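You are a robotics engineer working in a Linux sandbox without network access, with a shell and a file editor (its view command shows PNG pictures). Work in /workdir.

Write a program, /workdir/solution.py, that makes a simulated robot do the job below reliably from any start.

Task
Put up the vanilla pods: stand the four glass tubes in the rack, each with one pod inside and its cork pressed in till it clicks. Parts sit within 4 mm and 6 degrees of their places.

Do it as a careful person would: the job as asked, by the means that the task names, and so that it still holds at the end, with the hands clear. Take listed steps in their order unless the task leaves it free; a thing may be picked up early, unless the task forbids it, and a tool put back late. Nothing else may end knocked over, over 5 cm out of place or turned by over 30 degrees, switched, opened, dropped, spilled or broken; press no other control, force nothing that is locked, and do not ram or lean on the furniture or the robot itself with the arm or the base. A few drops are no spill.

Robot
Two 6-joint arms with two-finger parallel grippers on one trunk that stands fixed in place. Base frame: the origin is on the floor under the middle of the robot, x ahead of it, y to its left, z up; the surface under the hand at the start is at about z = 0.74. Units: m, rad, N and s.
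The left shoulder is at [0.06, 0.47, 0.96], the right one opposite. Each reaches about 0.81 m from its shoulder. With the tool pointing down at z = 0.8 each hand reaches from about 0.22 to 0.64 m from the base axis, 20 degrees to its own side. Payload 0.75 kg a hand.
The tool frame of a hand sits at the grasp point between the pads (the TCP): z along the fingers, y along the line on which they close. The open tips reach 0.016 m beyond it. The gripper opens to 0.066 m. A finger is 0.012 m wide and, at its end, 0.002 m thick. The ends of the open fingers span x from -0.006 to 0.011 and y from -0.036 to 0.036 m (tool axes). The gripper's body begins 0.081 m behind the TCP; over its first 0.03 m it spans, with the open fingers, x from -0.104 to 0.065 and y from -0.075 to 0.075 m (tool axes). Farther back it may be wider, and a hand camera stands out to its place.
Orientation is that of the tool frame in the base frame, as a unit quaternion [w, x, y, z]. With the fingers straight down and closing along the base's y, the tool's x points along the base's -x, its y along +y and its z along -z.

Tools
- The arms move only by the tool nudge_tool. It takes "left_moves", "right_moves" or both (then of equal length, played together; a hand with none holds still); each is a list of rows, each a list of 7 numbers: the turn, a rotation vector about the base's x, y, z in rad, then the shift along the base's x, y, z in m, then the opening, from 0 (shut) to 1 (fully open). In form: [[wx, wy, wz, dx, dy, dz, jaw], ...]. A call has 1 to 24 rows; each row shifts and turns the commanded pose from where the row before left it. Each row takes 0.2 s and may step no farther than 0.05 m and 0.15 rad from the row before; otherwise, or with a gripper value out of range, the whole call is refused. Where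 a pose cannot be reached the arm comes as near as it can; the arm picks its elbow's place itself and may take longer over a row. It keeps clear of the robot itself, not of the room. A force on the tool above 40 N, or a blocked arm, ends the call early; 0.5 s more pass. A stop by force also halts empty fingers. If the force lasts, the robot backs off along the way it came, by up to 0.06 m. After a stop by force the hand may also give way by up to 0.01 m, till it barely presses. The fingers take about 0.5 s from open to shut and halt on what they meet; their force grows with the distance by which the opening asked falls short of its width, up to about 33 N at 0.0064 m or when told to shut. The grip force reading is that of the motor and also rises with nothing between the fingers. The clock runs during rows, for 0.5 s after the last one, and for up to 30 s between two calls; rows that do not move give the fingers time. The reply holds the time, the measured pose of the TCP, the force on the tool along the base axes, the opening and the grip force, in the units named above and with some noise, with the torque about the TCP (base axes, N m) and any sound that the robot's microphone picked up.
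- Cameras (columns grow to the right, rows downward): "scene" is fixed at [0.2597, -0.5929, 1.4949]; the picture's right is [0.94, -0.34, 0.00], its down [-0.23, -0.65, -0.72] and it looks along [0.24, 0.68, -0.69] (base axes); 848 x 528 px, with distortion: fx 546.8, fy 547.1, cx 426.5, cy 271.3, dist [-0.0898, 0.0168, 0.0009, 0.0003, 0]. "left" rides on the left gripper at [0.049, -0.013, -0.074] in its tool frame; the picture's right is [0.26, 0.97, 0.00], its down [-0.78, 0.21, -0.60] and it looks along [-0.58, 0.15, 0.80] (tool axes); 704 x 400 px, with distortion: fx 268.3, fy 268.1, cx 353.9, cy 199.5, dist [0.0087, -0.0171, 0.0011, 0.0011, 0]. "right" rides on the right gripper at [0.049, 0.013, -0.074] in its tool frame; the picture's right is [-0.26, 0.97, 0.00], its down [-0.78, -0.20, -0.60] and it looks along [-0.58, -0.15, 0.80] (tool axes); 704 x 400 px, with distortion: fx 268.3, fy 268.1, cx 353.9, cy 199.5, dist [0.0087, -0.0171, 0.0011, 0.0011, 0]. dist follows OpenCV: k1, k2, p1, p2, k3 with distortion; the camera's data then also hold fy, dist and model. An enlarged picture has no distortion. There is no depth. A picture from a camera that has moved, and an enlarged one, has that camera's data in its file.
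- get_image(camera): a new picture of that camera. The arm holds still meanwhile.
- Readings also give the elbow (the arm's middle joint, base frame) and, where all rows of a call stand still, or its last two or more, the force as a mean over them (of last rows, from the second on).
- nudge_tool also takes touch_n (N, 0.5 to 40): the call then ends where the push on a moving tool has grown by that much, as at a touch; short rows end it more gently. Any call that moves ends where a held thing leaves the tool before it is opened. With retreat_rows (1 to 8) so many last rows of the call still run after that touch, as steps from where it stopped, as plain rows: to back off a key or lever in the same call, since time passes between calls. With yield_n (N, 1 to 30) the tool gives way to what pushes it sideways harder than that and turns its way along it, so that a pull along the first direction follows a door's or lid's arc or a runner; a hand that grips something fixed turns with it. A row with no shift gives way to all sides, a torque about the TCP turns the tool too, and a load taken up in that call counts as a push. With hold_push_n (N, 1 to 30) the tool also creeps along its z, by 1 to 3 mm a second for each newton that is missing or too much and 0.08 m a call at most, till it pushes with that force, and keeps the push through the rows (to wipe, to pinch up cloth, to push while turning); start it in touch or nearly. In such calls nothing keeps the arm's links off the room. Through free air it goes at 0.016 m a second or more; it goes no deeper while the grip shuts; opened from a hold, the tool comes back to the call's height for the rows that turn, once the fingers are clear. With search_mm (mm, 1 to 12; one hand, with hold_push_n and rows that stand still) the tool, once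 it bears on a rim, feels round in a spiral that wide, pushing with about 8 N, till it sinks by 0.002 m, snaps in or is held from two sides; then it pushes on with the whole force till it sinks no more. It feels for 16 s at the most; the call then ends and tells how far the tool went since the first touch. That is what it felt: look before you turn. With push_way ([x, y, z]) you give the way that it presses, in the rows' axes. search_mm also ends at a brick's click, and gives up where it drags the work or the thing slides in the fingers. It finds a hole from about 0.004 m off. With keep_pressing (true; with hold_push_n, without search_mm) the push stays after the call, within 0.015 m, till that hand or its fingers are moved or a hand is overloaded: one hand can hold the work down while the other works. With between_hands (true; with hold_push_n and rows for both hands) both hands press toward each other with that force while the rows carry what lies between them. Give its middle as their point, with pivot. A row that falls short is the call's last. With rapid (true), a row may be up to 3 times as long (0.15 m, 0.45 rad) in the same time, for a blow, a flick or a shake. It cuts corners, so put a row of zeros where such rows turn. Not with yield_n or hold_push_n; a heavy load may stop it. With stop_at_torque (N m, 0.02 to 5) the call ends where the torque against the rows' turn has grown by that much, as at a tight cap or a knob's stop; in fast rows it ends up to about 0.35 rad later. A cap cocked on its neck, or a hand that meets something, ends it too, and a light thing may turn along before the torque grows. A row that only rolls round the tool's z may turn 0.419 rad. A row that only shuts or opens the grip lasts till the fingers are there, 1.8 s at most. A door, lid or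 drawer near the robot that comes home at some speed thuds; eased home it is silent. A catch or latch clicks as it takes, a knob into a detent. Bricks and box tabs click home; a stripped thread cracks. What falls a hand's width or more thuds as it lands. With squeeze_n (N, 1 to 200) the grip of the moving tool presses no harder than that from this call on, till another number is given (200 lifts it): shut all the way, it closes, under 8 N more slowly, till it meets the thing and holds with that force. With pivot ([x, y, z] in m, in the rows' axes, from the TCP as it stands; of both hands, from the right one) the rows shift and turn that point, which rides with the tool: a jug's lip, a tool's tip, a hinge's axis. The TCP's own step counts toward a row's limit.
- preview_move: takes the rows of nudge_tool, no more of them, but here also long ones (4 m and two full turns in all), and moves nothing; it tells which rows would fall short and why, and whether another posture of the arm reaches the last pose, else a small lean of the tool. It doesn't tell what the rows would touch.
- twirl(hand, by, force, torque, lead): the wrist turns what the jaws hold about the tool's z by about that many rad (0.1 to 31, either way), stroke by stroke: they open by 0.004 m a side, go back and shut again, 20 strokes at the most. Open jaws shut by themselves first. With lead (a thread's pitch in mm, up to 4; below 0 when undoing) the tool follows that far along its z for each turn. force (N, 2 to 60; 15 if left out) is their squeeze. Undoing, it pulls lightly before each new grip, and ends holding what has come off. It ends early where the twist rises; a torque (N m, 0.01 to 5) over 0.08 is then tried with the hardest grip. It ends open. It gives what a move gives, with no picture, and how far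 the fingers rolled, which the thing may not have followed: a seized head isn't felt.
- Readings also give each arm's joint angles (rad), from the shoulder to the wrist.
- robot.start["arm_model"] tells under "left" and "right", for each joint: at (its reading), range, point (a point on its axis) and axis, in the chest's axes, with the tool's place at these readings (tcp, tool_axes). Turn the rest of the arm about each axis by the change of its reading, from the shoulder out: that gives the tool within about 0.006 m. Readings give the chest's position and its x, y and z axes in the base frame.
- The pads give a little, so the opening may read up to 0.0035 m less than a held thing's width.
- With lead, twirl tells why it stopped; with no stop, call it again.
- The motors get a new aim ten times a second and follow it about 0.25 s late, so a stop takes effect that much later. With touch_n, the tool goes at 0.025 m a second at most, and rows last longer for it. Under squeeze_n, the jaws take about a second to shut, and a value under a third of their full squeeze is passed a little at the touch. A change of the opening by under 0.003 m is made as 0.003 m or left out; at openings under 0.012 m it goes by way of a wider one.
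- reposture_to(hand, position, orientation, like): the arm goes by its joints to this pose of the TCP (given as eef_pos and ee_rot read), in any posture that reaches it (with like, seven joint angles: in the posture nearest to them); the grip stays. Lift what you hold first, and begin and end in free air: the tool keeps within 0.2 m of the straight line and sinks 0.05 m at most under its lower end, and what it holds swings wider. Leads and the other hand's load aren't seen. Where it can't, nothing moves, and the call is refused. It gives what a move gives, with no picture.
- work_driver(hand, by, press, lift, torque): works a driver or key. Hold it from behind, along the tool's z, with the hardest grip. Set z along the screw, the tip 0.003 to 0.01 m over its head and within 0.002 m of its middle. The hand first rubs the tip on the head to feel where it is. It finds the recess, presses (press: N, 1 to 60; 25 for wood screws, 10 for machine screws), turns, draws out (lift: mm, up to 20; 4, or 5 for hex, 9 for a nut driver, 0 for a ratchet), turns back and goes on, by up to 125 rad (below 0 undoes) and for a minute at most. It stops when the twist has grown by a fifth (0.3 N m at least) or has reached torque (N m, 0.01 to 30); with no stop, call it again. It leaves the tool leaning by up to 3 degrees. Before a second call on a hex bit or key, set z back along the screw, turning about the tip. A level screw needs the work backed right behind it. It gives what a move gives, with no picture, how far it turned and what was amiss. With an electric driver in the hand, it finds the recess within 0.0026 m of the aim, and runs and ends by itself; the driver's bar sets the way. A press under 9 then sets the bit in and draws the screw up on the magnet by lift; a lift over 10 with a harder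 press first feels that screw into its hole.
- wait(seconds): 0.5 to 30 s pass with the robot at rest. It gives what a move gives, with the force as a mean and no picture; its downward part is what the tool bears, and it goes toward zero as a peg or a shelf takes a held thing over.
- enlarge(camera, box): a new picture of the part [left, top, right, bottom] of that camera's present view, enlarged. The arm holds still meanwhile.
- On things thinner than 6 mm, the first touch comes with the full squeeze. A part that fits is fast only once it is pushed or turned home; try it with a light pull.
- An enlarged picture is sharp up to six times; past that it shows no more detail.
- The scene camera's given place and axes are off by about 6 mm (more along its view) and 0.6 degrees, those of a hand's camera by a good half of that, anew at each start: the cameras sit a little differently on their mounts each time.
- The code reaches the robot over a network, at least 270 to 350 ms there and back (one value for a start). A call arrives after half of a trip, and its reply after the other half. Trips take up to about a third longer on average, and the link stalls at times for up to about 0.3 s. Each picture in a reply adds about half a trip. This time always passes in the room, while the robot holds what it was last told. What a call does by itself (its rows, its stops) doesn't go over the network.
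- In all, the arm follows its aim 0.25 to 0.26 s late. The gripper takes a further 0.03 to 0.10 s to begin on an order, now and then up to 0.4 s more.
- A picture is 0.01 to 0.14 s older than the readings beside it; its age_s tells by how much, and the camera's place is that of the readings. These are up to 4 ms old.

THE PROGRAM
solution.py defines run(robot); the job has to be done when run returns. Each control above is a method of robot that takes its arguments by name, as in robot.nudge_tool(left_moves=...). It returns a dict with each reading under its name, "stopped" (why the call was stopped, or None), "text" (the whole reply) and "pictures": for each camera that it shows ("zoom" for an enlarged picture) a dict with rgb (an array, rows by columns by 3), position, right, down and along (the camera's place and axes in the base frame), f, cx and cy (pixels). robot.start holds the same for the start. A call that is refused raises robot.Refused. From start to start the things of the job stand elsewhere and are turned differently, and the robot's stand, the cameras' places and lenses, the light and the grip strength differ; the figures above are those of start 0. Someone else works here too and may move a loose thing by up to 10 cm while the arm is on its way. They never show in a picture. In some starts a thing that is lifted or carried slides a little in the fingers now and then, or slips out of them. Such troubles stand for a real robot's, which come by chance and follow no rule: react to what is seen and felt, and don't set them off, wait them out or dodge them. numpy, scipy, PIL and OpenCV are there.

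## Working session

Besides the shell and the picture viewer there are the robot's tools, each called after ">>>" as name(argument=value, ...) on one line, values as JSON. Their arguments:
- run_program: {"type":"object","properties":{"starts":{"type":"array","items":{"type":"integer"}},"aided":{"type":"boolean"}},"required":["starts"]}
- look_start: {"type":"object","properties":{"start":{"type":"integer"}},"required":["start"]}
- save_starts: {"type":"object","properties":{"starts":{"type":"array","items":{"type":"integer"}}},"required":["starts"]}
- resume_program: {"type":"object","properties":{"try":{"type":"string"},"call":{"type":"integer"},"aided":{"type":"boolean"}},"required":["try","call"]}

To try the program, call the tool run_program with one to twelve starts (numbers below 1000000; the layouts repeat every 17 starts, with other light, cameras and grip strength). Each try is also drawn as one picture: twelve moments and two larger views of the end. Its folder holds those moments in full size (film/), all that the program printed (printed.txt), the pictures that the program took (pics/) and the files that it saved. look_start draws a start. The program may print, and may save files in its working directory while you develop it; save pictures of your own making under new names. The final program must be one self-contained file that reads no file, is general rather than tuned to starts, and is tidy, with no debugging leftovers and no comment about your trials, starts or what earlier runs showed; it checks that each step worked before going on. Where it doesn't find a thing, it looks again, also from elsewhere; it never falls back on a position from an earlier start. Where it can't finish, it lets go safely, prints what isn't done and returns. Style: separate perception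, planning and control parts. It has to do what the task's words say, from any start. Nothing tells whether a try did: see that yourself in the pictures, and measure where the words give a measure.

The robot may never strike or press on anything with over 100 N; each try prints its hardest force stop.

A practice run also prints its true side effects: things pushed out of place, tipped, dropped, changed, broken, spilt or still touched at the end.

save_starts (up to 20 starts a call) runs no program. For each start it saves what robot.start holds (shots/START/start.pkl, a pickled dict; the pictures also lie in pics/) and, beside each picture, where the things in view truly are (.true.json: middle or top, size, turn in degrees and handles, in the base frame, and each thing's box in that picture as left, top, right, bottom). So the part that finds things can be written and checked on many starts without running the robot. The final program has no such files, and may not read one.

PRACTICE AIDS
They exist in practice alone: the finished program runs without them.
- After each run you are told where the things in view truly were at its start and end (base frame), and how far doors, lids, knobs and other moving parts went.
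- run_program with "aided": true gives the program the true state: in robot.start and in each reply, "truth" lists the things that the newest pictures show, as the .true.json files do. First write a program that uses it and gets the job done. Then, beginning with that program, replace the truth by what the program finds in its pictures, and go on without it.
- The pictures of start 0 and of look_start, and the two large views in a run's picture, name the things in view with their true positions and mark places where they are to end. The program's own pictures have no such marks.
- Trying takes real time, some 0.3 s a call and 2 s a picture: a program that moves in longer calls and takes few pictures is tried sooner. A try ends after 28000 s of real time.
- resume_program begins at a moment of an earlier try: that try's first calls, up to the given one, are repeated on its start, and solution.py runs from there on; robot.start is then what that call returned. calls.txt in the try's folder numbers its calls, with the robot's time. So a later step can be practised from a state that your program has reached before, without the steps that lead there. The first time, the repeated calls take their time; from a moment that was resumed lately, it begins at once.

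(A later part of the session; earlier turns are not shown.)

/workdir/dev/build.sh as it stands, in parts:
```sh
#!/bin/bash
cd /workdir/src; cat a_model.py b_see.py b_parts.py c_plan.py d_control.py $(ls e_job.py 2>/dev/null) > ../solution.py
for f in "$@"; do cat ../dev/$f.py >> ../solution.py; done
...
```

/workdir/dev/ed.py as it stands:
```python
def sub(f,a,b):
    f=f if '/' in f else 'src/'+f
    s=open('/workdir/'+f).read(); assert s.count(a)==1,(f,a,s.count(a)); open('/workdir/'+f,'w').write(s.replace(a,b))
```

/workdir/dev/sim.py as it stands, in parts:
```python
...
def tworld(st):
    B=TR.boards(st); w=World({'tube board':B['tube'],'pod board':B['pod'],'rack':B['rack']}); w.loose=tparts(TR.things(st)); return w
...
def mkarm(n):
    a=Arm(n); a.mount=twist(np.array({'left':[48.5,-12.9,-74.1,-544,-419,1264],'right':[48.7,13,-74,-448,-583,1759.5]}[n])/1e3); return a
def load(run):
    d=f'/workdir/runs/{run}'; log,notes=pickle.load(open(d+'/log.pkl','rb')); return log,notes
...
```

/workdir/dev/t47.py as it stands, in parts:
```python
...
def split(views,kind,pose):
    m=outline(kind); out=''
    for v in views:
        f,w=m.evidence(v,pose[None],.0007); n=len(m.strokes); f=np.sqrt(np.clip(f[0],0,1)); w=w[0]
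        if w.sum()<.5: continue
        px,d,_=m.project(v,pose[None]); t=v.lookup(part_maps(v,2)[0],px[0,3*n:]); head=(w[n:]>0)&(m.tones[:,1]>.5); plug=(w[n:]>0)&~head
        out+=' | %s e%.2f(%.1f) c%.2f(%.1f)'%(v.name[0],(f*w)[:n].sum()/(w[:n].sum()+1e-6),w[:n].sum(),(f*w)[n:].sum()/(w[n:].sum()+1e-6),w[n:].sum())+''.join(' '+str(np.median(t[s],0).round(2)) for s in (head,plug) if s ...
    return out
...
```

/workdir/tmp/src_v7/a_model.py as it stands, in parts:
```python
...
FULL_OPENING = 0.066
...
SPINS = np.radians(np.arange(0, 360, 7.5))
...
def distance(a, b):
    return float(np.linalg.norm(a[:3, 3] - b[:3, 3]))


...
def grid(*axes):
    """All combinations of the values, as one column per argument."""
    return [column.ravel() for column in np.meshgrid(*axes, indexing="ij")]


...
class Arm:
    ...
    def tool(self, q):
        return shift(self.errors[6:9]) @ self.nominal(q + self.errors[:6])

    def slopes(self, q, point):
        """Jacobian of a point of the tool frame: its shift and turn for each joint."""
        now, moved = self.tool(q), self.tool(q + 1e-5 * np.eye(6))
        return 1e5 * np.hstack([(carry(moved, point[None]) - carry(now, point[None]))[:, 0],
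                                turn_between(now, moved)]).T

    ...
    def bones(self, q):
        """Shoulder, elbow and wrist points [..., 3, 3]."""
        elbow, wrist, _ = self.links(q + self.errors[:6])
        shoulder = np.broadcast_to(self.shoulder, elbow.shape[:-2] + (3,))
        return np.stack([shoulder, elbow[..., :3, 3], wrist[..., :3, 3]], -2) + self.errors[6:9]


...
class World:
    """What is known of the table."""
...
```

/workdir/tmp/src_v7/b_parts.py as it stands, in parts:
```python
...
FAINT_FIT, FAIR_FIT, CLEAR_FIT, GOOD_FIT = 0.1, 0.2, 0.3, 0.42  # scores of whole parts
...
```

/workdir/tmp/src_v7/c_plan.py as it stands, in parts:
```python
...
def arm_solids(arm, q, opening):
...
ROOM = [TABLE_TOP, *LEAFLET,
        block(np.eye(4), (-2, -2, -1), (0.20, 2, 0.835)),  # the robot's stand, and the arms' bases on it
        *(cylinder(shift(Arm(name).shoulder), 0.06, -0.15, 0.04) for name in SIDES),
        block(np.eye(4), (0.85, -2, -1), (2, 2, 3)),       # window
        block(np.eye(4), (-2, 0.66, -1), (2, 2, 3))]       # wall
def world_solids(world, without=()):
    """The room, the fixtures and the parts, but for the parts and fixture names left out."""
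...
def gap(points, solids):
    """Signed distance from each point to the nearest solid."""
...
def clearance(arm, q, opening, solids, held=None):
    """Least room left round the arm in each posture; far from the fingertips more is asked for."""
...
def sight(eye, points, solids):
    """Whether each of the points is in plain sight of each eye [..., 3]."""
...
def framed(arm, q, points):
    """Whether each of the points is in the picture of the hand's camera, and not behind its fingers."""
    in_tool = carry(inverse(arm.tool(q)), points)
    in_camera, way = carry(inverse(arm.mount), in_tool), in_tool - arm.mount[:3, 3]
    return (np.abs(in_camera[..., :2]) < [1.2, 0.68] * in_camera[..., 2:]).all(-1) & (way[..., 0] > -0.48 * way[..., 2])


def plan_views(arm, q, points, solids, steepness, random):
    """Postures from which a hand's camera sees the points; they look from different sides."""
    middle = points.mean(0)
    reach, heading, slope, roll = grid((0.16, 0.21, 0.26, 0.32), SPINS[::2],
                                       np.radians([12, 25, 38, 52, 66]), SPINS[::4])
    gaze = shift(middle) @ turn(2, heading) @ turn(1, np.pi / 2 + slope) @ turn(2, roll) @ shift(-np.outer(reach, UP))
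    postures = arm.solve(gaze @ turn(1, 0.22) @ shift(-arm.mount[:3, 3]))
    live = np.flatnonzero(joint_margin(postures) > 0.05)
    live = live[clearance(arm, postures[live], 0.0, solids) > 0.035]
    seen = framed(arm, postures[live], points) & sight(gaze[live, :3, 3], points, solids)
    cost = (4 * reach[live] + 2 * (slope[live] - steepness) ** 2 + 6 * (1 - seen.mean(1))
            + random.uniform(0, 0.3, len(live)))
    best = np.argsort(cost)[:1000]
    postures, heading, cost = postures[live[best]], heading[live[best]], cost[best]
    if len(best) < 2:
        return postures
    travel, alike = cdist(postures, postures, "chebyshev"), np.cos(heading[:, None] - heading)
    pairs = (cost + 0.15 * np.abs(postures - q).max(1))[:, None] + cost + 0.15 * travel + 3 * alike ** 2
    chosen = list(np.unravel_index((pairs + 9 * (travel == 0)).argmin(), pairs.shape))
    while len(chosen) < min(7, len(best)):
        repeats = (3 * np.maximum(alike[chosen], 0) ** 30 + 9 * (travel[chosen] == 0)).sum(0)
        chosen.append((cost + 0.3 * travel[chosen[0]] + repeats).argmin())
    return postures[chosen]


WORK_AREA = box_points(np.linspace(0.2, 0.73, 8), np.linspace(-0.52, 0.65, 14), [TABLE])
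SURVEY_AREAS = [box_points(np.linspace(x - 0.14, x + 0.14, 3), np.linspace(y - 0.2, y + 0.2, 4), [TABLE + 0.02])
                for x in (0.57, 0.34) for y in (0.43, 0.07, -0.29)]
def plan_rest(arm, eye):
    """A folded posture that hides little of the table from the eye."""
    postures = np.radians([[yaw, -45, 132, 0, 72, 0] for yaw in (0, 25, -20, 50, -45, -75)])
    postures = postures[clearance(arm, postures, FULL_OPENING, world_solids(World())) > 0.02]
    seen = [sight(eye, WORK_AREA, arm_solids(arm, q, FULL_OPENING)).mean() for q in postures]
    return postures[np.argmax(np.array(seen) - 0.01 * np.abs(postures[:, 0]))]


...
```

```bash
cd /workdir; cat src/d_control.py; cat dev/t84.py dev/t85.py; cat dev/ed.py
```

```text
# =============================================================================
# Control: moving the arms, gripping, taking pictures
# =============================================================================

class Setback(Exception):
    """A step could not be done or did not work; the job looks again and tries anew."""


class NoPath(Setback):
    """No free way was found; nothing has moved."""


class Hand:
    """Drives one arm, whose soft joints sag and stick within a band of friction round their command."""

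    SAG = np.array([0, -21, -7, 2, 0, 0]) * 1e-3
    FRICTION = np.array([2.5, 10.5, 4.5, 2.5, 2.5, 2]) * 1e-3
    SCATTER = np.array([1, 2, 1.5, 1.5, 1.5, 1.5]) * 1e-3
    STIFFNESS = np.array([64, 200, 235, 75, 80, 60])

    def __init__(self, rig, name):
        self.rig, self.name, self.arm = rig, name, Arm(name)
        self.arm.mount = inverse(self.arm.nominal(self.q)) @ reported_pose(rig.readings["pictures"][name])
        self.sag = self.SAG.copy()
        self.command = None  # joint command; None while it is not known
        self.jaw = 1.0
        self.held = None

    @property
    def q(self):
        return np.delete(np.array(self.rig.readings[self.name + "_joint angles"], float), 2)

    @property
    def pose(self):
        return self.arm.tool(self.q)

    @property
    def opening(self):
        return self.rig.readings[self.name + "_gripper_width"]

    def anchor(self):
        """Command the present posture absolutely, so that the command is known."""
        command = np.clip(self.q, JOINT_LOW - 0.05, JOINT_HIGH + 0.05) + self.sag
        pose = self.arm.nominal(command)
        self.rig.call("reposture_to", hand=self.name, position=pose[:3, 3].tolist(),
                      orientation=np.roll(Rotation.from_matrix(pose[:3, :3]).as_quat(), 1).tolist(),
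                      like=np.insert(command, 2, 0.0).tolist())
        self.command = command

    def send(self, commands, **options):
        """Play joint commands as rows of the tool."""
        if self.command is None:
            self.anchor()
        commands = np.vstack([joint_line(self.command, commands[0], 0.05), commands[1:]])
        poses = self.arm.nominal(commands)
        turned = np.cumsum(np.vstack([np.zeros(3), turn_between(poses[:-1], poses[1:])]), axis=0)
        # The robot reads four decimals; rounding the running sums keeps the errors from adding up.
        steps = np.diff(np.column_stack([turned, poses[:, :3, 3]]).round(4), axis=0)
        rows = np.column_stack([steps, np.full(len(steps), self.jaw)])
        self.command = None
        for chunk in np.array_split(rows, (len(rows) + 23) // 24):
            reply = self.rig.call("nudge_tool", **{self.name + "_moves": chunk.tolist()}, **options)
            if reply["stopped"] or "out of reach" in reply["text"]:
                raise Setback(f"the {self.name} arm stopped: {reply['stopped'] or 'out of reach'}")
        self.command = commands[-1]

    def follow(self, postures, step=0.028, strain=None):
        """Go through the postures by about `step` metres a row.

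        `strain` is added to the commands to bear a load. Without it the way is free and the sag is learned.
        """
        corners = np.vstack([self.q, postures])
        line = np.vstack([corners[:1]] + [joint_line(a, b, 0.005)[1:] for a, b in zip(corners, corners[1:])])
        poses = self.arm.nominal(line)
        effort = np.maximum(np.linalg.norm(np.diff(poses[:, :3, 3], axis=0), axis=1) / step,
                            np.linalg.norm(turn_between(poses[:-1], poses[1:]), axis=1) / min(0.095, 6 * step))
        effort = np.r_[0, np.cumsum(effort + 1e-9)]
        marks = np.linspace(0, effort[-1], int(effort[-1]) + 2)[1:]
        offset = self.sag if strain is None else self.sag + strain
        commands, reached, way = [], self.q, np.zeros(6)
        for target in np.column_stack([np.interp(marks, effort, joint) for joint in line.T]):
            moving = np.abs(target - reached) > 0.0005
            way = np.where(moving, np.sign(target - reached), way)
            reached = np.where(moving, target, reached)
            commands.append(reached + offset + way * self.FRICTION)
        self.send(np.array(commands + commands[-1:] * 2 + [reached + offset]))
        if strain is None:
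            self.sag = np.clip(self.sag + 0.5 * (reached - self.q), self.SAG - 0.02, self.SAG + 0.02)

    def slide(self, pose, step=0.012, strain=None):
        """Take the tool straight to a pose."""
        line = tool_line(self.arm, self.pose, pose)
        if joint_margin(line[1:]).min() < -0.04 or np.abs(np.diff(line, axis=0)).max() > 0.3:
            raise Setback(f"the {self.name} arm has no straight way")
        self.follow(line[1:], step, strain)

    def settle(self, pose, point=np.zeros(3), tolerance=0.001):
        """Trim the tool's pose, above all at a point of the tool frame, by as few joints as will do."""
        for _ in range(8):
            slopes = self.arm.slopes(self.q, point) * [[1], [1], [0.6], [0.04], [0.04], [0.04]]
            error = np.r_[(carry(pose, point[None]) - carry(self.pose, point[None]))[0] * [1, 1, 0.6],
                          0.04 * turn_between(self.pose, pose)]
            if np.linalg.norm(error) < tolerance:
                return
            trims = []
            for used in itertools.product((0, 1), repeat=6):
                moved = slopes * used
                trim = np.linalg.solve(moved.T @ moved + 1e-4 * np.eye(6), moved.T @ error)
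                trims.append((((error - moved @ trim) ** 2).sum() + ((moved * self.SCATTER) ** 2).sum(), trim))
            trim = min(trims, key=lambda entry: entry[0])[1]
            if not trim.any():
                return
            self.follow([self.q + trim])

    def haul(self, poses):
        """Take the tool through poses against a level drag that is learned on the way."""
        pull = 0.0
        for pose in poses:
            way = unit((pose - self.pose)[:3, 3] * [1, 1, 0])
            self.follow([self.arm.solve(pose)], 0.008, self.strain_for(pull * way, np.zeros(3)))
            pull = np.clip(pull + 150 * (pose - self.pose)[:3, 3] @ way, 0.0, 8.0)

    def strain_for(self, force, point):
        """Joint deflections with which a point of the tool frame pushes with the force."""
        return force @ self.arm.slopes(self.q, point)[:3] / self.STIFFNESS

    def relax(self):
        """Stop pushing on anything."""
        self.send((self.q + self.sag)[None])

    def grip(self, opening, squeeze=None):
        """Set the opening in metres, and wait for the fingers."""
        self.jaw = float(np.clip(opening / FULL_OPENING, 0, 1))
        if self.command is None:
            self.anchor()
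        self.send(np.tile(self.command, (4 if squeeze else 2, 1)), **({"squeeze_n": squeeze} if squeeze else {}))

    @contextlib.contextmanager
    def way_back(self, pose, opening=None):
        """After a setback in a tight place, stop pushing, open if told, and go straight back to the pose."""
        try:
            yield
        except Setback:
            self.relax()
            if opening is not None:
                self.grip(opening)
            self.slide(pose, strain=0)
            raise


class Rig:
    """The robot with its two hands and three cameras."""

    def __init__(self, robot):
        self.robot, self.readings = robot, dict(robot.start)
        self.lenses = dict(robot.start["pictures"])
        self.scene = Camera()
        self.snaps = 0  # how many the microphone has heard
        self.hands = {name: Hand(self, name) for name in SIDES}

    def call(self, tool, **arguments):
        try:
            reply = getattr(self.robot, tool)(**arguments)
        except self.robot.Refused as refusal:
            raise Setback(f"{tool} was refused: {refusal}") from refusal
        self.readings.update(reply)
        self.snaps += any(line.startswith("heard") and ("snap" in line or "click" in line)
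                          for line in reply["text"].splitlines())
        return reply

    def other(self, hand):
        return next(each for each in self.hands.values() if each is not hand)

    def solids_of(self, hand):
        return arm_solids(hand.arm, hand.q, hand.opening)

    def travel(self, hand, goal, solids):
        """Move a hand through free air to a posture."""
        if np.abs(goal - hand.q).max() < 0.02:
            return
        opening = hand.opening if hand.held else max(hand.opening, hand.jaw * FULL_OPENING)
        path = plan_path(hand.arm, hand.q, goal, opening, solids + self.solids_of(self.other(hand)), hand.held)
        if path is None:
            raise NoPath(f"the {hand.name} arm has no free path")
        hand.follow(path)

    def camera_pose(self, name):
        if name == "scene":
            return self.scene.corrected(reported_pose(self.lenses[name]), None)
        return self.hands[name].pose @ self.hands[name].arm.camera_in_tool()

    def look(self, name, points=None):
        """A view from a camera, enlarged so that it just holds the points; None if they are out of sight."""
        lens = self.lenses[name]
        size = np.array(lens["rgb"].shape[1::-1])
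        low, high = np.zeros(2), size
        if points is not None:
            local = carry(inverse(self.camera_pose(name)), points)
            flat = np.clip(local[:, :2] / np.maximum(local[:, 2:], 0.02), -1.4, 1.4)
            flat *= 1 + lens["dist"][0] * (flat ** 2).sum(1, keepdims=True)
            pixels = np.clip(flat * lens["f"] + [lens["cx"], lens["cy"]], 0, size)
            if np.ptp(pixels, axis=0).min() < 3:
                return None
            span = size * np.clip((np.ptp(pixels, axis=0) / size).max(), 1 / 6, 1)
            low = np.clip((pixels.min(0) + pixels.max(0) - span) / 2, 0, size - span)
            high = low + span
        reply = self.call("enlarge", camera=name, box=np.r_[low, high].round().astype(int).tolist())
        blockers = [(hand.arm, hand.q, hand.opening) for hand in self.hands.values()]
        if name == "scene":
            return View(reply["pictures"]["zoom"], self.scene, None, blockers)
        return View(reply["pictures"]["zoom"], self.hands[name].arm, self.hands[name].q, blockers)

    def look_with(self, names, points):
        return [view for view in (self.look(name, points) for name in names) if view is not None]
from show import *
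import glob,json
E={}
for f in glob.glob('/workdir/runs/*/pics/000_scene.json')+glob.glob('/workdir/shots/*/pics/000_scene.json'):
    j=json.load(open(f)); E[f.split('/')[3].split('start')[-1]]=np.array(j['position'])
P=np.array(list(E.values())); print(len(P),P.min(0),P.max(0))
def full(eye,points,solids):
    return gap(points[:,None]+(eye-points)[:,None]*np.linspace(0,1,60)[:,None],solids).min(-1)>0.002
arm=mkarm('right'); left=mkarm('left')
for k,e in sorted(E.items(),key=lambda t:t[1][0]):
    q=plan_rest(arm,e); ql=plan_rest(left,e)
    alts=np.radians([[yaw,-45,132,0,72,0] for yaw in (0,25,-20,50,-45,-75)])
    print(k,e.round(2),'%3.0f %3.0f'%(np.degrees(q[0]),np.degrees(ql[0])),'%.2f %.2f'%tuple(full(e,WORK_AREA,arm_solids(a,x,FULL_OPENING)).mean() for a,x in((arm,q),(left,ql))),np.round([full(e,WORK_AREA,arm_solids(arm,x,FULL_OPENING)).mean() for x in alts],2))
print(clearance(arm,alts,FULL_OPENING,world_solids(World())))
from show import *
import glob,json
E={}
for f in glob.glob('/workdir/runs/*/pics/000_scene.json')+glob.glob('/workdir/shots/*/pics/000_scene.json'):
    j=json.load(open(f)); E[f.split('/')[3].split('start')[-1]]=np.array(j['position'])
E['x1']=np.array([0,-.6,1.35]); E['x2']=np.array([-.1,-.75,1.45]); E['x3']=np.array([0.05,.6,1.4]); E['x4']=np.array([-.2,-.45,1.5])
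def full(eye,points,solids):
    return gap(points[:,None]+(eye-points)[:,None]*np.linspace(0,1,60)[:,None],solids).min(-1)>0.002
folds=[(-45,132,72),(-10,135,40),(20,95,50),(45,60,30),(-70,132,72),(-85,150,72)]
yaws=(0,25,50,-25,-50,-75,-100)
for name,keys in (('right',('72','8','46','1000','42','x1','x2','x4')),('left',('75','x3'))):
  arm=mkarm(name)
  for a,b,c in folds:
    Q=np.radians([[y,a,b,0,c,0] for y in yaws]); print((a,b,c),'room',clearance(arm,Q,FULL_OPENING,world_solids(World())).round(2),'tool',arm.tool(Q[5])[:3,3].round(2),'elbow',arm.bones(Q[5])[1].round(2))
    print('   ',' | '.join('%s %.2f@%d'%(k,s.max(),yaws[s.argmax()]) for k in keys for s in [np.array([full(E[k],WORK_AREA,arm_solids(arm,x,FULL_OPENING)).mean() for x in Q])]))
def sub(f,a,b):
    f=f if '/' in f else 'src/'+f
    s=open('/workdir/'+f).read(); assert s.count(a)==1,(f,a,s.count(a)); open('/workdir/'+f,'w').write(s.replace(a,b))
```

```bash
cd /workdir; grep -n "def refit_loose" -A22 src/b_parts.py; grep -n "CLEAR_FIT\|GOOD_FIT\|FAINT_FIT" src/*.py; cat dev/show.py | head -60; cat dev/t80.py
```

```text
376:def refit_loose(views, part, fixtures):
377-    """A loose part as seen anew near where it was, or None."""
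378-    parts = find_loose(views, part.kind, fixtures, surround(part, 0.03), [part.pose], 6)
379-    return next((each for each in parts if each.score > CLEAR_FIT and distance(each.pose, part.pose) < 0.03), None)
380-
381-
382-def refit_held(views, held, tool):
383-    """A held part as it truly sits in the fingers, where it may have slid and turned; or None."""
384-    kind, centre = held.kind, FINGERTIP - 0.008 * UP
385-    gripped, play = carry(inverse(held.pose), centre[None])[0, 2] * UP, 0.002 / LENGTH[kind]
386-
387-    def prior(poses):
388-        in_hand = inverse(tool) @ poses
389-        slid = carry(in_hand, gripped[None])[:, 0] - carry(held.pose, gripped[None])
390-        turned = np.linalg.norm(in_hand[:, :3, 2] - held.pose[:3, 2], axis=1)
391-        return -doubt(np.column_stack([slid / 0.004, in_hand[:, 1, 2] / play, turned / (1.5 * play)]), 1)
392-
393-    angles = np.arange(-180, 180, 12) if kind == "cork" else np.arange(-70, 71, 2.5)
394-    angle, along, across, aside = grid(np.radians(angles), np.linspace(-0.15, 0.15, 11) * max(LENGTH[kind], 0.06),
395-                                       np.arange(-0.015, 0.016, 0.003), [-0.003, 0, 0.003])
396-    poses = tool @ shift(centre) @ turn(1, angle) @ shift(-centre) @ held.pose
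397-    poses[:, :3, 3] += (along[:, None] * poses[:, :3, 2] + aside[:, None] * tool[:3, 1]
398-                        + across[:, None] * np.cross(tool[:3, 1], poses[:, :3, 2]))
src/b_parts.py:4:FAINT_FIT, FAIR_FIT, CLEAR_FIT, GOOD_FIT = 0.1, 0.2, 0.3, 0.42  # scores of whole parts
src/b_parts.py:333:        settled = any(part.score > GOOD_FIT and overlap(rough, part, view.pose[:3, 3]) for part in fits)
src/b_parts.py:379:    return next((each for each in parts if each.score > CLEAR_FIT and distance(each.pose, part.pose) < 0.03), None)
src/e_job.py:107:            found = weigh_doubts([part for part in found if part.score > CLEAR_FIT], world, eye)
src/e_job.py:110:            if found and found[0].score > GOOD_FIT:
src/e_job.py:161:        enough = (CLEAR_FIT, GOOD_FIT, 1.0)[min(self.setbacks[kind, hole], 2)]
src/e_job.py:350:        if cork.score < FAINT_FIT:
from sim import *
def cal(run):
    log,notes=load(run); c=[n for n in notes if n[1]=='cal'][-1]; arms={n:Arm(n) for n in SIDES}; sc=Camera(); sc.errors=c[3]
    for n in arms: arms[n].errors=c[2][n]; arms[n].mount=c[5][n]
    for x,k in zip([sc,*arms.values()],c[6] if len(c)>6 else pickle.load(open(f'/workdir/tmp/cast_{run}.pkl','rb'))): x.cast=k
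    return log,notes,arms,sc
def draw(v,kind,T,half=None,n=260,O=None,c=None):
    o=outline(kind); im,M=crop(v,T[:3,3] if c is None else c,half or LENGTH[kind]/2+.015,n); px,d,s=o.project(v,T[None]); px=(px[0]-M[:,2])/M[0,0]; k=3*len(o.strokes); s=np.c_[np.repeat(s[:,:k//3],3,1),s[:,k//3:]]>.05
    for j,(p,q) in enumerate(zip(px,s[0])):
        if q and np.abs(p).max()<5000: cv2.circle(im,tuple(np.rint(p*8).astype(int)),7,(255,0,0) if j<k else (0,0,255),-1,cv2.LINE_AA,3)
    return im
if __name__=='__main__':
    run=sys.argv[1]; log,notes,arms,sc=cal(run); C=commands(log); a,b=int(sys.argv[2]),int(sys.argv[3])
    for i in range(a,min(b,len(log))):
        name,kw,r=log[i]
        if name=='nudge_tool' and not isinstance(r,str):
            h='left' if 'left_moves' in kw else 'right'; q=j6(r,h); T=arms[h].tool(q)
            extra=[l for l in r['text'].split('\n') if not l.startswith(('t:','left','right','chest'))]
            print(i,'%.0f'%r['t'],h[0],len(kw[h+'_moves']),(T[:3,3]*1e3).round(1),'lag',((C[i][h]-q)*1e3).round().astype(int),'F',np.round(r[h+'_ft_force']).astype(int),'w%.1f'%(r[h+'_gripper_width']*1e3),' '.join(extra)[:90])
        else: print(i,name,kw.get('camera',''))
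        for n in notes:
            if n[0]==i and n[1]=='job': print('   >',n[2],n[3])
            if n[0]==i and n[1]=='settle': print('   settle',n[2],(n[4]*1e3).round(1),(n[5]*1e3).round(1),np.degrees(n[6]).round(1))
def unplain(a,run,log,arms,sc):
    if isinstance(a,tuple) and a[0]=='view':
        v=getview(run,log,a[1],arms,sc)
        if len(a)>2: v.pose=a[2].copy()
        return v
    if isinstance(a,tuple) and a[0]=='part': return Part(a[1],a[2].copy(),a[3])
    if isinstance(a,tuple) and a[0]=='world': return World({k:v.copy() for k,v in a[1].items()},[Part(p[1],p[2].copy(),p[3]) for p in a[2]],[set(s) for s in a[3]],list(a[4]) if isinstance(a[4],list) else [])
    if isinstance(a,list): return [unplain(b,run,log,arms,sc) for b in a]
    return a
def cases(run,name,kind=None,calls=None):
    log,notes,arms,sc=cal(run); G=[n[2] for n in notes if n[1]=='G']
    for n in notes:
        if n[1]=='see' and n[2]==name and (calls is None or n[0] in calls) and (kind is None or kind in [x[1] if isinstance(x,tuple) else x for x in n[3] if isinstance(x,(tuple,str))]):
            yield n[0],unplain(n[3],run,log,arms,sc),unplain(n[4],run,log,arms,sc)
RUNS=('016_start0','016_start3','016_start11','016_start12')
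from sim import *
arms=[mkarm(n) for n in SIDES]
def dense(places,level):
    a,b=RACK_FOOT_HALF; s=np.linspace(-1,1,41)
    P=np.vstack([np.column_stack([s*a,np.full(41,k*b),np.full(41,level)]) for k in(-1,1)]+[np.column_stack([np.full(41,k*a),s*b,np.full(41,level)]) for k in(-1,1)])
    return carry(flat_pose(*places.T),P)
for st in map(int,sys.argv[1:]):
    t0=time.time(); w=tworld(st); out=''
    fixed=world_solids(World(w.fixtures),['rack'])[1:]
    for k in range(6):
        if rack_offset(w.fixtures['rack'].copy())<=1: break
        p=plan_drag(arms,w)
        if p is None: out+=' none'; break
        arm,places,tools=p; room=gap(dense(places,TABLE-.05),fixed).min(-1); q=arm.solve(tools)
        out+=' | %s '%desc(tools[0])[:8]+'%s room %.0f>%.0f len %.0f el %.2f off %.1f'%(arm.name[0],1e3*room[0],1e3*room.min(),1e3*np.linalg.norm(np.diff(places[:,:2],axis=0),axis=1).sum(),q[:,2].min(),rack_offset(places[-1].copy()))
        w.fixtures['rack']=places[-1]
    print(st,out,'%.0fs'%(time.time()-t0),flush=True)
```

```bash
cd /workdir/dev; cat > e85.py <<'EOF'
from ed import sub
sub('c_plan.py','''    """A folded posture that hides little of the table from the eye."""
    postures = np.radians([[yaw, -45, 132, 0, 72, 0] for yaw in (0, 25, -20, 50, -45, -75)])
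    postures = postures[clearance(arm, postures, FULL_OPENING, world_solids(World())) > 0.02]
    seen = [sight(eye, WORK_AREA, arm_solids(arm, q, FULL_OPENING)).mean() for q in postures]
    return postures[np.argmax(np.array(seen) - 0.01 * np.abs(postures[:, 0]))]
''','''    """A posture, folded or swung out to the side, that hides little of the table from the eye."""
    postures = np.radians([[yaw, -45, 132, 0, 72, 0] for yaw in (0, 25, -20, 50, -45, -75)]
                          + [[yaw, 20, 80, 0, 60, 0] for yaw in (-75, -100)])
    rays = WORK_AREA[:, None] + (eye - WORK_AREA)[:, None] * np.linspace(0, 1, 60)[:, None]
    hidden = [(gap(rays, arm_solids(arm, q, FULL_OPENING)).min(1) < 0.01).mean() for q in postures]
    cost = hidden + 0.015 * np.abs(postures - postures[0]).sum(1)
    return postures[np.where(clearance(arm, postures, FULL_OPENING, ROOM) > 0.02, cost, np.inf).argmin()]
''')
sub('c_plan.py','''    reach, heading, slope, roll = grid((0.16, 0.21, 0.26, 0.32), SPINS[::2],
                                       np.radians([12, 25, 38, 52, 66]), SPINS[::4])
''','''    middle, slopes = points.mean(0), np.radians([12, 25, 38, 52, 66])
    reach, heading, slope, roll = grid((0.16, 0.21, 0.26, 0.32, 0.4), SPINS[::2],
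                                       slopes[slopes > steepness - 0.4], SPINS[::4])
''')
sub('c_plan.py','''    middle = points.mean(0)
    middle, slopes''','''    middle, slopes''')
sub('b_parts.py','''    return next((each for each in parts if each.score > CLEAR_FIT and distance(each.pose, part.pose) < 0.03), None)
''','''    enough = CLEAR_FIT - SHEEN * (part.kind == "cork")
    return next((each for each in parts if each.score > enough and distance(each.pose, part.pose) < 0.03), None)
''')
sub('b_parts.py','''  # scores of whole parts
''','''  # scores of whole parts
SHEEN = 0.04  # what a gleam on its top takes from the score of a cork
''')
EOF
python e85.py; cd ..; dev/build.sh; awk 'length>120' src/*.py; cd dev; cat sim.py | head -60; cat t86.py; cat t87.py
```

```text
2348 ../solution.py
import sys,time,os
sys.path.insert(0,'/workdir/dev')
import truth as TR, pickle
for f in ('a_model','b_see','b_parts','c_plan','d_control','e_job'):
    if os.path.exists(f'/workdir/src/{f}.py'): exec(compile(open(f'/workdir/src/{f}.py').read(),f,'exec'))
np.set_printoptions(precision=4,suppress=True,linewidth=170)
KN={'glass tube':'tube','whole vanilla pod':'pod','cork':'cork'}
def tparts(T):
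    out=[]
    for t in T:
        if t['name'] in KN and not any(np.linalg.norm(p.pose[:3,3]-t['centre'])<.003 and p.kind==KN[t['name']] for p in out): out.append(Part(KN[t['name']],axis_pose(t['centre'],TR.axis(t))))
    return out
def tworld(st):
    B=TR.boards(st); w=World({'tube board':B['tube'],'pod board':B['pod'],'rack':B['rack']}); w.loose=tparts(TR.things(st)); return w
def desc(T): 
    z=T[:3,2]; return 'lean %3.0f head %4.0f xup %4.1f ytilt %3.0f'%(np.degrees(np.arccos(-z[2])),np.degrees(np.arctan2(z[1],z[0])),T[2,0],np.degrees(np.arcsin(T[2,1])))
def mkarm(n):
    a=Arm(n); a.mount=twist(np.array({'left':[48.5,-12.9,-74.1,-544,-419,1264],'right':[48.7,13,-74,-448,-583,1759.5]}[n])/1e3); return a
def load(run):
    d=f'/workdir/runs/{run}'; log,notes=pickle.load(open(d+'/log.pkl','rb')); return log,notes
def picture(run,log,i,name='zoom'):
    import glob
    fs=sorted(glob.glob(f'/workdir/runs/{run}/pics/*_zoom.png'),key=lambda f:int(os.path.basename(f).split('_')[0])); k=sum(1 for l in log[:i] if l[0]=='enlarge' and not isinstance(l[2],str))
    p=dict(log[i][2]['pictures'][name]); p['rgb']=cv2.imread(fs[k] if name=='zoom' else f'/workdir/runs/{run}/pics/000_{name}.png')[...,::-1]; return p
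def j6(r,h): return np.delete(np.array(r[h+'_joint angles']),2)
def getview(run,log,i,arms,scene):
    r=reading(log,i); c=log[i][1]['camera']; bl=[(arms[h],j6(r,h),r[h+'_gripper_width']) for h in SIDES]
    v=View(picture(run,log,i),scene if c=='scene' else arms[c],None if c=='scene' else j6(r,c),bl); v.name=c; v.call=i; v.truth=log[i][2].get('truth'); return v
def sheet(ims,cols,w,name='a'):
    h=int(w*.6); ims=[cv2.resize(np.ascontiguousarray(i[...,::-1]),(w,h),interpolation=cv2.INTER_AREA) for i in ims]; ims+=[ims[0]*0]*(-len(ims)%cols)
    cv2.imwrite(f'/workdir/tmp/{name}.png',np.vstack([np.hstack(ims[i:i+cols]) for i in range(0,len(ims),cols)]))

def reading(log,i):
    while isinstance(log[i][2],str) or 'left_joint angles' not in log[i][2]: i-=1
    return log[i][2]
def commands(log):
    C={}; out=[]
    for name,kw,r in log:
        if name=='reposture_to' and not isinstance(r,str):
            T=shift(kw['position']); T[:3,:3]=TR.quatR(np.array(kw['orientation'])); C[kw['hand']]=T
        if name=='nudge_tool' and not isinstance(r,str):
            for h in SIDES:
                for row in kw.get(h+'_moves',[]):
                    T=C[h].copy(); T[:3,:3]=Rotation.from_rotvec(row[:3]).as_matrix()@T[:3,:3]; T[:3,3]+=row[3:6]; C[h]=T
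        out.append({h:Arm(h).solve(T) for h,T in C.items()})
    return out
def calibrated(run,cal=None):
    log,notes=load(run); arms={n:mkarm(n) for n in SIDES}; sc=Camera()
    ae,sc.errors,F=pickle.load(open(f'/workdir/tmp/cal_{cal or run}.pkl','rb'))
    for n in arms: arms[n].errors=ae[n]
    st=int(run.split('start')[1]); w=tworld(st)
    A=np.array([w.fixtures[n][:2] for n in F]); B=np.array([F[n][:2] for n in F]); a=A-A.mean(0); b=B-B.mean(0)
    yaw=np.arctan2((a[:,0]*b[:,1]-a[:,1]*b[:,0]).sum(),(a*b).sum()); G=flat_pose(*B.mean(0),yaw)@flat_pose(*-A.mean(0),0)
    for p in w.loose: p.pose=G@p.pose
    w.fixtures=F; w.G=G
    return log,arms,sc,w
def crop(v,c,half,n=140,img=None):
    uv,d=v.project(np.array([c])); k=half*v.focal/d[0]/(n/2); M=np.array([[k,0,uv[0,0]-k*n/2],[0,k,uv[0,1]-k*n/2]])
    return cv2.warpAffine(v.rgb if img is None else img,M,(n,n),flags=cv2.INTER_CUBIC|cv2.WARP_INVERSE_MAP),M
def tiles(ims,cols,name='a'):
from show import *
run=sys.argv[1]; ims=[]
for c,a,r in cases(run,'refit_loose',calls=list(map(int,sys.argv[2:]))):
    vs,p,f=a; P=find_loose(vs,p.kind,f,surround(p,.03),[p.pose],6)
    print(c,[(round(x.score,2),(1e3*x.pose[:3,3]).round(1).tolist(),int(np.degrees(np.arccos(x.pose[2,2])))) for x in P])
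    g=fit_loose(vs,p.kind,p.pose,f); print('  guess',round(g.score,2),(1e3*g.pose[:3,3]).round(1),[round(rated([v],p.kind,g.pose).score,2) for v in vs])
    for v in vs:
        m=outline(p.kind); fit,w=m.evidence(v,g.pose[None],.0007); n=len(m.strokes)
        print('   ',v.name,'edges %.2f colours %.2f'%tuple((np.sqrt(np.clip(x,0,1))*y).sum()/(y.sum()+.5) for x,y in ((fit[:,:n],w[:,:n]),(fit[:,n:],w[:,n:]))),'tones',np.average(tones_at(v,m.project(v,g.pose[None])[0][0,3*n:]),0,w[0,n:]+1e-9).round(2))
        ims+=[draw(v,p.kind,g.pose,.03)]
cv2.imwrite('/workdir/tmp/a.png',np.hstack(ims)[...,::-1])
from show import *
import glob
ims=[]
for d in sorted(glob.glob('/workdir/runs/02[0-4]_*')+glob.glob('/workdir/runs/019_*')):
    run=os.path.basename(d)
    try: log,notes,arms,sc=cal(run)
    except Exception as e: continue
    calls=[n[0] for n in notes if n[1]=='see' and n[2]=='refit_loose' and n[4] is None]
    if not calls or not glob.glob(d+'/pics/*zoom.png'): continue
    for c,a,r in cases(run,'refit_loose',calls=calls):
        vs,p,f=a; g=fit_loose(vs,p.kind,p.pose,f); m=outline(p.kind); n=len(m.strokes)
        fit,w=(np.vstack(x) for x in zip(*[m.evidence(v,g.pose[None],.0007) for v in vs]))
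        print(len(ims),run,c,p.kind,'was %.2f now %.2f moved %.0f'%(p.score,g.score,1e3*distance(p.pose,g.pose)),'edges %.2f colours %.2f'%tuple((np.sqrt(np.clip(x,0,1))*y).sum()/(y.sum()+.5) for x,y in ((fit[:,:n],w[:,:n]),(fit[:,n:],w[:,n:]))),flush=True)
        ims.append(cv2.putText(draw(vs[-1],p.kind,g.pose,n=170),str(len(ims)),(3,16),0,.6,(255,255,0),2))
tiles(ims,9)
```

```bash
cd /workdir; sed -n 315,381p src/b_parts.py; cd dev; cat > t88.py <<'EOF'
from show import *
import glob,json
E={}
for f in glob.glob('/workdir/runs/*/pics/000_scene.json')+glob.glob('/workdir/shots/*/pics/000_scene.json'):
    j=json.load(open(f)); E[f.split('/')[3].split('start')[-1]]=np.array(j['position'])
def full(eye,points,solids):
    return gap(points[:,None]+(eye-points)[:,None]*np.linspace(0,1,60)[:,None],solids).min(-1)>0.002
arm=mkarm('right'); left=mkarm('left')
for k,e in sorted(E.items(),key=lambda t:t[1][0]):
    q=plan_rest(arm,e); ql=plan_rest(left,e)
    if abs(q[0])+abs(ql[0])>0 or e[0]<0.05: print(k,e.round(2),np.degrees(q[:2]).round(),np.degrees(ql[:2]).round(),'%.2f %.2f'%tuple(full(e,WORK_AREA,arm_solids(a,x,FULL_OPENING)).mean() for a,x in((arm,q),(left,ql))))
for y in (-75,-100):
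    q=np.radians([y,20,80,0,60,0]); print(arm.tool(q)[:3,3],arm.bones(q))
for st in (0,4,14):
  w=tworld(st)
  for area in SURVEY_AREAS:
    a=left if area[:,1].mean()>0 else arm; o=arm if a is left else left
    rest=np.radians([0,-45,132,0,72,0]); t=time.time()
    P=plan_views(a,rest,area,world_solids(w)+arm_solids(o,rest,0),1.0,np.random.default_rng(0))
    C=(a.tool(P)@a.mount)[:,:3,3]-area.mean(0)
    print(st,area.mean(0).round(2),len(P),'slope',np.degrees(np.arcsin(C[:,2]/np.linalg.norm(C,axis=1))).round()[:4],'head',np.degrees(np.arctan2(C[:,1],C[:,0])).round()[:4],'reach',np.linalg.norm(C,axis=1).round(2)[:4],'framed',framed(a,P,area).mean(1).round(2)[:3],'%.1fs'%(time.time()-t))
EOF
python t88.py
```

```text
    for spot, view in colour_spots(views, kind, area):
        poses = spot_poses(kind, spot, view.pose[:3, 3])
        values = scoring([view], kind, 0.0016)(poses)
        rough.append((Part(kind, poses[values.argmax()], values.max()), view))
    poses = board_poses(kind, fixtures)
    poses = poses[within(poses[:, :3, 3], area)]
    if kind != "pod" and len(poses):
        for pose in leading_poses(scoring(views, kind, 0.0016), poses, kind, min(14, len(poses) // 150 + 1)):
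            values = [scoring([view], kind, 0.0016)(pose[None])[0] for view in views]
            rough.append((Part(kind, pose, max(values)), views[np.argmax(values)]))
    return sorted(rough, key=lambda entry: -entry[0].score)


def find_loose(views, kind, fixtures, area, guesses=(), tries=10):
    """Loose parts of a kind in the area, the clearest first; `guesses` are poses where they may be."""
    prior, eye = resting(kind, fixtures), views[0].pose[:3, 3]
    vacant = np.vstack([empty_rings(view, fixtures["pod board"]) for view in views])
    fits = [fit_loose(views, kind, pose, fixtures) for pose in guesses]
    for rough, view in rough_parts(views, kind, fixtures, area):
        settled = any(part.score > GOOD_FIT and overlap(rough, part, view.pose[:3, 3]) for part in fits)
        if len(fits) < tries and not settled and not covers(rough, vacant):
            spread = [0.0015, 0.0015, 0.005 if kind == "pod" else 0.002] + [0.004 / LENGTH[kind]] * 2 + [0.5]
            pose = improve(scoring([view], kind, 0.001), rough.pose, spread)
            poses = look_alikes(kind, pose, view.pose[:3, 3], prior)
            values = scoring(views_of(views, rough.pose), kind, 0.001, prior)(poses)
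            fits.append(fit_loose(views, kind, poses[values.argmax()], fixtures))
    found = []
    for part in sorted(fits, key=lambda part: -part.score):
        least = 0.5 if covers(part, vacant) else FAIR_FIT
        if part.score > least and not any(overlap(part, other, eye) for other in found):
            found.append(part)
    return [part for part in found if within(part.pose[:3, 3], WORK_AREA)]


def weigh_doubts(parts, world, eye):
    """The parts, the likeliest first; those that were of no use before lose some of their score."""
    for part, doubted in itertools.product(parts, world.doubted):
        if part.kind == doubted.kind and overlap(part, doubted, eye):
            part.score *= 0.6
    return sorted(parts, key=lambda part: -part.score)


def views_of(views, pose):
    """The views that hold the place of a pose."""
    margins = [np.abs(view.project(pose[None, :3, 3])[0][0] / view.size - 0.5).max() for view in views]
    return [view for view, margin in zip(views, margins) if margin <= max(0.5, min(margins))]


def parallax(views, area):
    """Sine of the widest angle, seen from above, at which two of the views look at an area."""
    ways = [unit(area.mean(0)[:2] - view.pose[:2, 3]) for view in views]
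    return max((abs(np.linalg.det(pair)) for pair in itertools.combinations(ways, 2)), default=0.0)


def overlap(a, b, eye):
    """Whether two parts of a kind are in truth one: they share their room, or one covers the other to the eye."""
    ours, theirs = (carry(part.pose, spine(part.kind, 21)) for part in (a, b))
    apart = np.linalg.norm(ours[:, None] - theirs, axis=-1).min(1)
    aside = np.linalg.norm(np.cross(ours[:, None] - eye, unit(theirs - eye)), axis=-1).min(1)
    return (apart < 0.005 + RADIUS[a.kind]).mean() > 0.25 or (aside < 0.008).mean() > 0.6


def refit_loose(views, part, fixtures):
    """A loose part as seen anew near where it was, or None."""
    parts = find_loose(views, part.kind, fixtures, surround(part, 0.03), [part.pose], 6)
    enough = CLEAR_FIT - SHEEN * (part.kind == "cork")
    return next((each for each in parts if each.score > enough and distance(each.pose, part.pose) < 0.03), None)
42 [-0.21 -1.    2.06] [-100.   20.] [  0. -45.] 0.97 1.00
74 [-0.17 -0.96  2.12] [-100.   20.] [  0. -45.] 0.99 1.00
7 [-0.17 -0.8   2.2 ] [-100.   20.] [  0. -45.] 0.99 1.00
1000 [-0.12 -1.12  1.81] [-100.   20.] [  0. -45.] 0.96 1.00
1002 [-0.12 -1.16  1.98] [-100.   20.] [  0. -45.] 0.99 1.00
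1003 [-0.08 -0.8   2.22] [-100.   20.] [  0. -45.] 1.00 1.00
46 [-0.08 -1.18  1.79] [-100.   20.] [  0. -45.] 0.97 1.00
33 [-0.05 -1.07  2.11] [-100.   20.] [  0. -45.] 1.00 1.00
52 [-0.03 -0.52  1.9 ] [-75. -45.] [  0. -45.] 0.98 1.00
6 [-0.01 -0.57  1.79] [-75. -45.] [  0. -45.] 0.98 1.00
8 [ 0.01 -0.94  1.59] [-100.   20.] [  0. -45.] 1.00 1.00
14 [ 0.01 -0.99  2.04] [-75. -45.] [  0. -45.] 0.97 1.00
5 [ 0.03 -0.67  1.91] [-75. -45.] [  0. -45.] 0.99 1.00
29 [ 0.03 -0.91  2.02] [-75. -45.] [  0. -45.] 0.98 1.00
72 [ 0.05 -0.63  1.4 ] [-100.   20.] [  0. -45.] 1.00 1.00
1 [ 0.06 -0.78  1.67] [-100.   20.] [  0. -45.] 1.00 1.00
57 [ 0.07 -0.4   1.66] [-45. -45.] [  0. -45.] 1.00 1.00
31 [ 0.08 -0.64  1.73] [-75. -45.] [  0. -45.] 1.00 1.00
13 [ 0.09 -0.74  1.83] [-75. -45.] [  0. -45.] 0.99 1.00
40 [ 0.11 -0.43  1.66] [-45. -45.] [  0. -45.] 1.00 1.00
24 [ 0.12 -0.76  1.81] [-75. -45.] [  0. -45.] 0.99 1.00
38 [ 0.12 -0.84  1.78] [-75. -45.] [  0. -45.] 0.99 1.00
73 [ 0.12 -0.46  1.65] [-45. -45.] [  0. -45.] 1.00 1.00
66 [ 0.13 -0.88  1.64] [-75. -45.] [  0. -45.] 0.98 1.00
4 [ 0.13 -0.91  1.71] [-75. -45.] [  0. -45.] 0.99 1.00
54 [ 0.15 -0.73  1.88] [-75. -45.] [  0. -45.] 1.00 1.00
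11 [ 0.15 -0.67  1.95] [-75. -45.] [  0. -45.] 1.00 1.00
47 [ 0.15 -0.38  1.67] [-45. -45.] [  0. -45.] 1.00 1.00
77 [ 0.16 -0.56  1.92] [-75. -45.] [  0. -45.] 1.00 1.00
71 [ 0.16 -0.47  1.63] [-45. -45.] [  0. -45.] 1.00 1.00
10 [ 0.17 -0.85  1.82] [-75. -45.] [  0. -45.] 1.00 1.00
68 [ 0.17 -0.39  1.64] [-45. -45.] [  0. -45.] 1.00 1.00
2 [ 0.17 -0.67  1.39] [-75. -45.] [  0. -45.] 1.00 1.00
1005 [ 0.19 -0.65  1.43] [-75. -45.] [  0. -45.] 1.00 1.00
17 [ 0.19 -0.89  1.67] [-75. -45.] [  0. -45.] 1.00 1.00
60 [ 0.21 -0.69  1.83] [-75. -45.] [  0. -45.] 1.00 1.00
15 [ 0.21 -0.73  1.78] [-75. -45.] [  0. -45.] 1.00 1.00
9 [ 0.25 -0.45  1.58] [-45. -45.] [  0. -45.] 1.00 1.00
69 [ 0.26 -0.54  1.54] [-75. -45.] [  0. -45.] 1.00 1.00
0 [ 0.26 -0.59  1.49] [-75. -45.] [  0. -45.] 1.00 1.00
19 [ 0.27 -0.46  1.65] [-45. -45.] [  0. -45.] 1.00 1.00
56 [ 0.28 -0.49  1.69] [-45. -45.] [  0. -45.] 1.00 1.00
3 [ 0.28 -0.56  1.59] [-75. -45.] [  0. -45.] 1.00 1.00
12 [0.29 0.2  1.79] [  0. -45.] [-20. -45.] 1.00 0.99
20 [ 0.29 -0.74  1.38] [-75. -45.] [  0. -45.] 1.00 1.00
51 [ 0.29 -0.63  1.45] [-75. -45.] [  0. -45.] 1.00 1.00
1004 [0.3  0.61 1.61] [  0. -45.] [-20. -45.] 1.00 0.96
65 [ 0.3  -0.55  1.49] [-45. -45.] [  0. -45.] 1.00 1.00
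35 [0.31 0.57 1.64] [  0. -45.] [-20. -45.] 1.00 0.96
1001 [ 0.31 -0.65  1.43] [ 50. -45.] [  0. -45.] 1.00 1.00
27 [ 0.32 -0.74  1.44] [ 50. -45.] [  0. -45.] 1.00 1.00
49 [ 0.33 -0.43  1.65] [-45. -45.] [  0. -45.] 1.00 1.00
43 [ 0.33 -0.5   1.55] [-45. -45.] [  0. -45.] 1.00 1.00
34 [ 0.33 -0.66  1.43] [-45. -45.] [  0. -45.] 1.00 1.00
16 [ 0.34 -0.73  1.49] [-45. -45.] [  0. -45.] 1.00 1.00
[ 0.1953 -0.9749  0.9818] [[ 0.06   -0.47    0.96  ]
 [ 0.1011 -0.6236  1.2214]
 [ 0.1776 -0.9089  1.1693]]
[-0.0308 -0.9847  0.9818] [[ 0.06   -0.47    0.96  ]
 [ 0.0324 -0.6266  1.2214]
 [-0.0189 -0.9175  1.1693]]
0 [0.57 0.43 0.76] 7 slope [38. 38. 52. 66.] head [ 180. -105. -150.  135.] reach [0.4  0.4  0.32 0.26] framed [0.75 0.67 0.58] 0.8s
0 [0.57 0.07 0.76] 7 slope [38. 52. 38. 38.] head [-180.  105.  150. -165.] reach [0.32 0.4  0.4  0.4 ] framed [0.75 0.58 0.58] 0.5s
0 [ 0.57 -0.29  0.76] 7 slope [38. 38. 38. 38.] head [-180.  -90.  150. -120.] reach [0.32 0.4  0.32 0.4 ] framed [0.75 0.67 0.67] 0.8s
0 [0.34 0.43 0.76] 7 slope [66. 52. 66. 66.] head [-165.  -75. -120.   60.] reach [0.4  0.4  0.4  0.32] framed [0.5  0.58 0.58] 1.3s
0 [0.34 0.07 0.76] 7 slope [66. 52. 52. 66.] head [  90. -180.   30.   60.] reach [0.32 0.4  0.32 0.4 ] framed [0.5  0.67 0.58] 0.9s
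0 [ 0.34 -0.29  0.76] 7 slope [52. 38. 66. 38.] head [180. -90. 120. 150.] reach [0.4  0.4  0.4  0.32] framed [0.67 0.67 0.58] 1.3s
4 [0.57 0.43 0.76] 7 slope [38. 38. 38. 52.] head [ 180. -105. -150.  150.] reach [0.4  0.4  0.32 0.32] framed [0.75 0.67 0.67] 0.8s
4 [0.57 0.07 0.76] 7 slope [38. 38. 38. 38.] head [-180.  105.  135. -150.] reach [0.32 0.4  0.32 0.21] framed [0.75 0.67 0.58] 0.5s
4 [ 0.57 -0.29  0.76] 7 slope [38. 38. 38. 38.] head [-180. -105.  150. -150.] reach [0.32 0.4  0.32 0.32] framed [0.75 0.67 0.67] 0.9s
4 [0.34 0.43 0.76] 7 slope [66. 66. 66. 52.] head [ 150. -120.   90.  -75.] reach [0.4  0.4  0.32 0.32] framed [0.5  0.58 0.5 ] 1.2s
4 [0.34 0.07 0.76] 7 slope [52. 38. 52. 66.] head [-165.  105.  150.   60.] reach [0.32 0.4  0.32 0.4 ] framed [0.5  0.67 0.5 ] 1.0s
4 [ 0.34 -0.29  0.76] 7 slope [38. 66. 66. 52.] head [-105.  -30.  -60.  120.] reach [0.4  0.32 0.4  0.32] framed [0.67 0.5  0.58] 1.3s
14 [0.57 0.43 0.76] 7 slope [66. 38. 66. 52.] head [ 165. -105.  105. -150.] reach [0.26 0.4  0.26 0.32] framed [0.42 0.67 0.42] 0.7s
14 [0.57 0.07 0.76] 7 slope [38. 38. 38. 38.] head [-180.   90.  135. -150.] reach [0.32 0.4  0.4  0.26] framed [0.75 0.67 0.67] 0.4s
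14 [ 0.57 -0.29  0.76] 7 slope [38. 38. 38. 38.] head [-180.  -90.  150. -120.] reach [0.32 0.4  0.32 0.4 ] framed [0.75 0.67 0.67] 0.7s
14 [0.34 0.43 0.76] 7 slope [38. 52. 38. 66.] head [-150.  -75. -105.  -45.] reach [0.32 0.4  0.32 0.26] framed [0.5  0.58 0.5 ] 1.0s
14 [0.34 0.07 0.76] 7 slope [38. 38. 52. 52.] head [  90. -180.  120.   45.] reach [0.4  0.32 0.32 0.26] framed [0.58 0.75 0.5 ] 0.9s
14 [ 0.34 -0.29  0.76] 7 slope [52. 38. 66. 52.] head [ 180. -105.  120. -150.] reach [0.4  0.4  0.4  0.32] framed [0.67 0.67 0.58] 1.3s
```

```bash
cd /workdir; ls runs | tail -30; ls runs/024_start72 runs/024_start72/film; python - <<'EOF'
import cv2,glob,numpy as np
a=cv2.imread('shots/1004/pics/000_scene.png'); fs=sorted(glob.glob('runs/024_start72/film/*')); b=cv2.imread(fs[0]); print(a.shape,b.shape)
b=cv2.resize(b,(int(b.shape[1]*a.shape[0]/b.shape[0]),a.shape[0]))
cv2.imwrite('tmp/a.png',np.hstack([a,b]))
EOF
df -h /workdir | tail -1
```

```text
020_start43
020_start47
020_start49
020_start51
021_start35
021_start40
021_start42
021_start43
021_start47
021_start51
021_start52
022_start54
022_start56
022_start57
022_start60
022_start65
022_start66
022_start68
023_start35
023_start38
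023_start42
023_start57
023_start65
024_start69
024_start71
024_start72
024_start73
024_start74
024_start75
024_start77
runs/024_start72:
calls.txt
film
film.png
log.pkl
pics
printed.txt
solution.py
spy.txt

runs/024_start72/film:
00_0s.png
01_56s.png
02_136s.png
03_265s.png
04_443s.png
05_718s.png
06_1101s.png
07_1364s.png
08_1690s.png
09_2085s.png
10_2708s.png
11_3167s.png
(528, 848, 3) (400, 640, 3)
/dev/vda        252G  8.7G   73G  11% /
```

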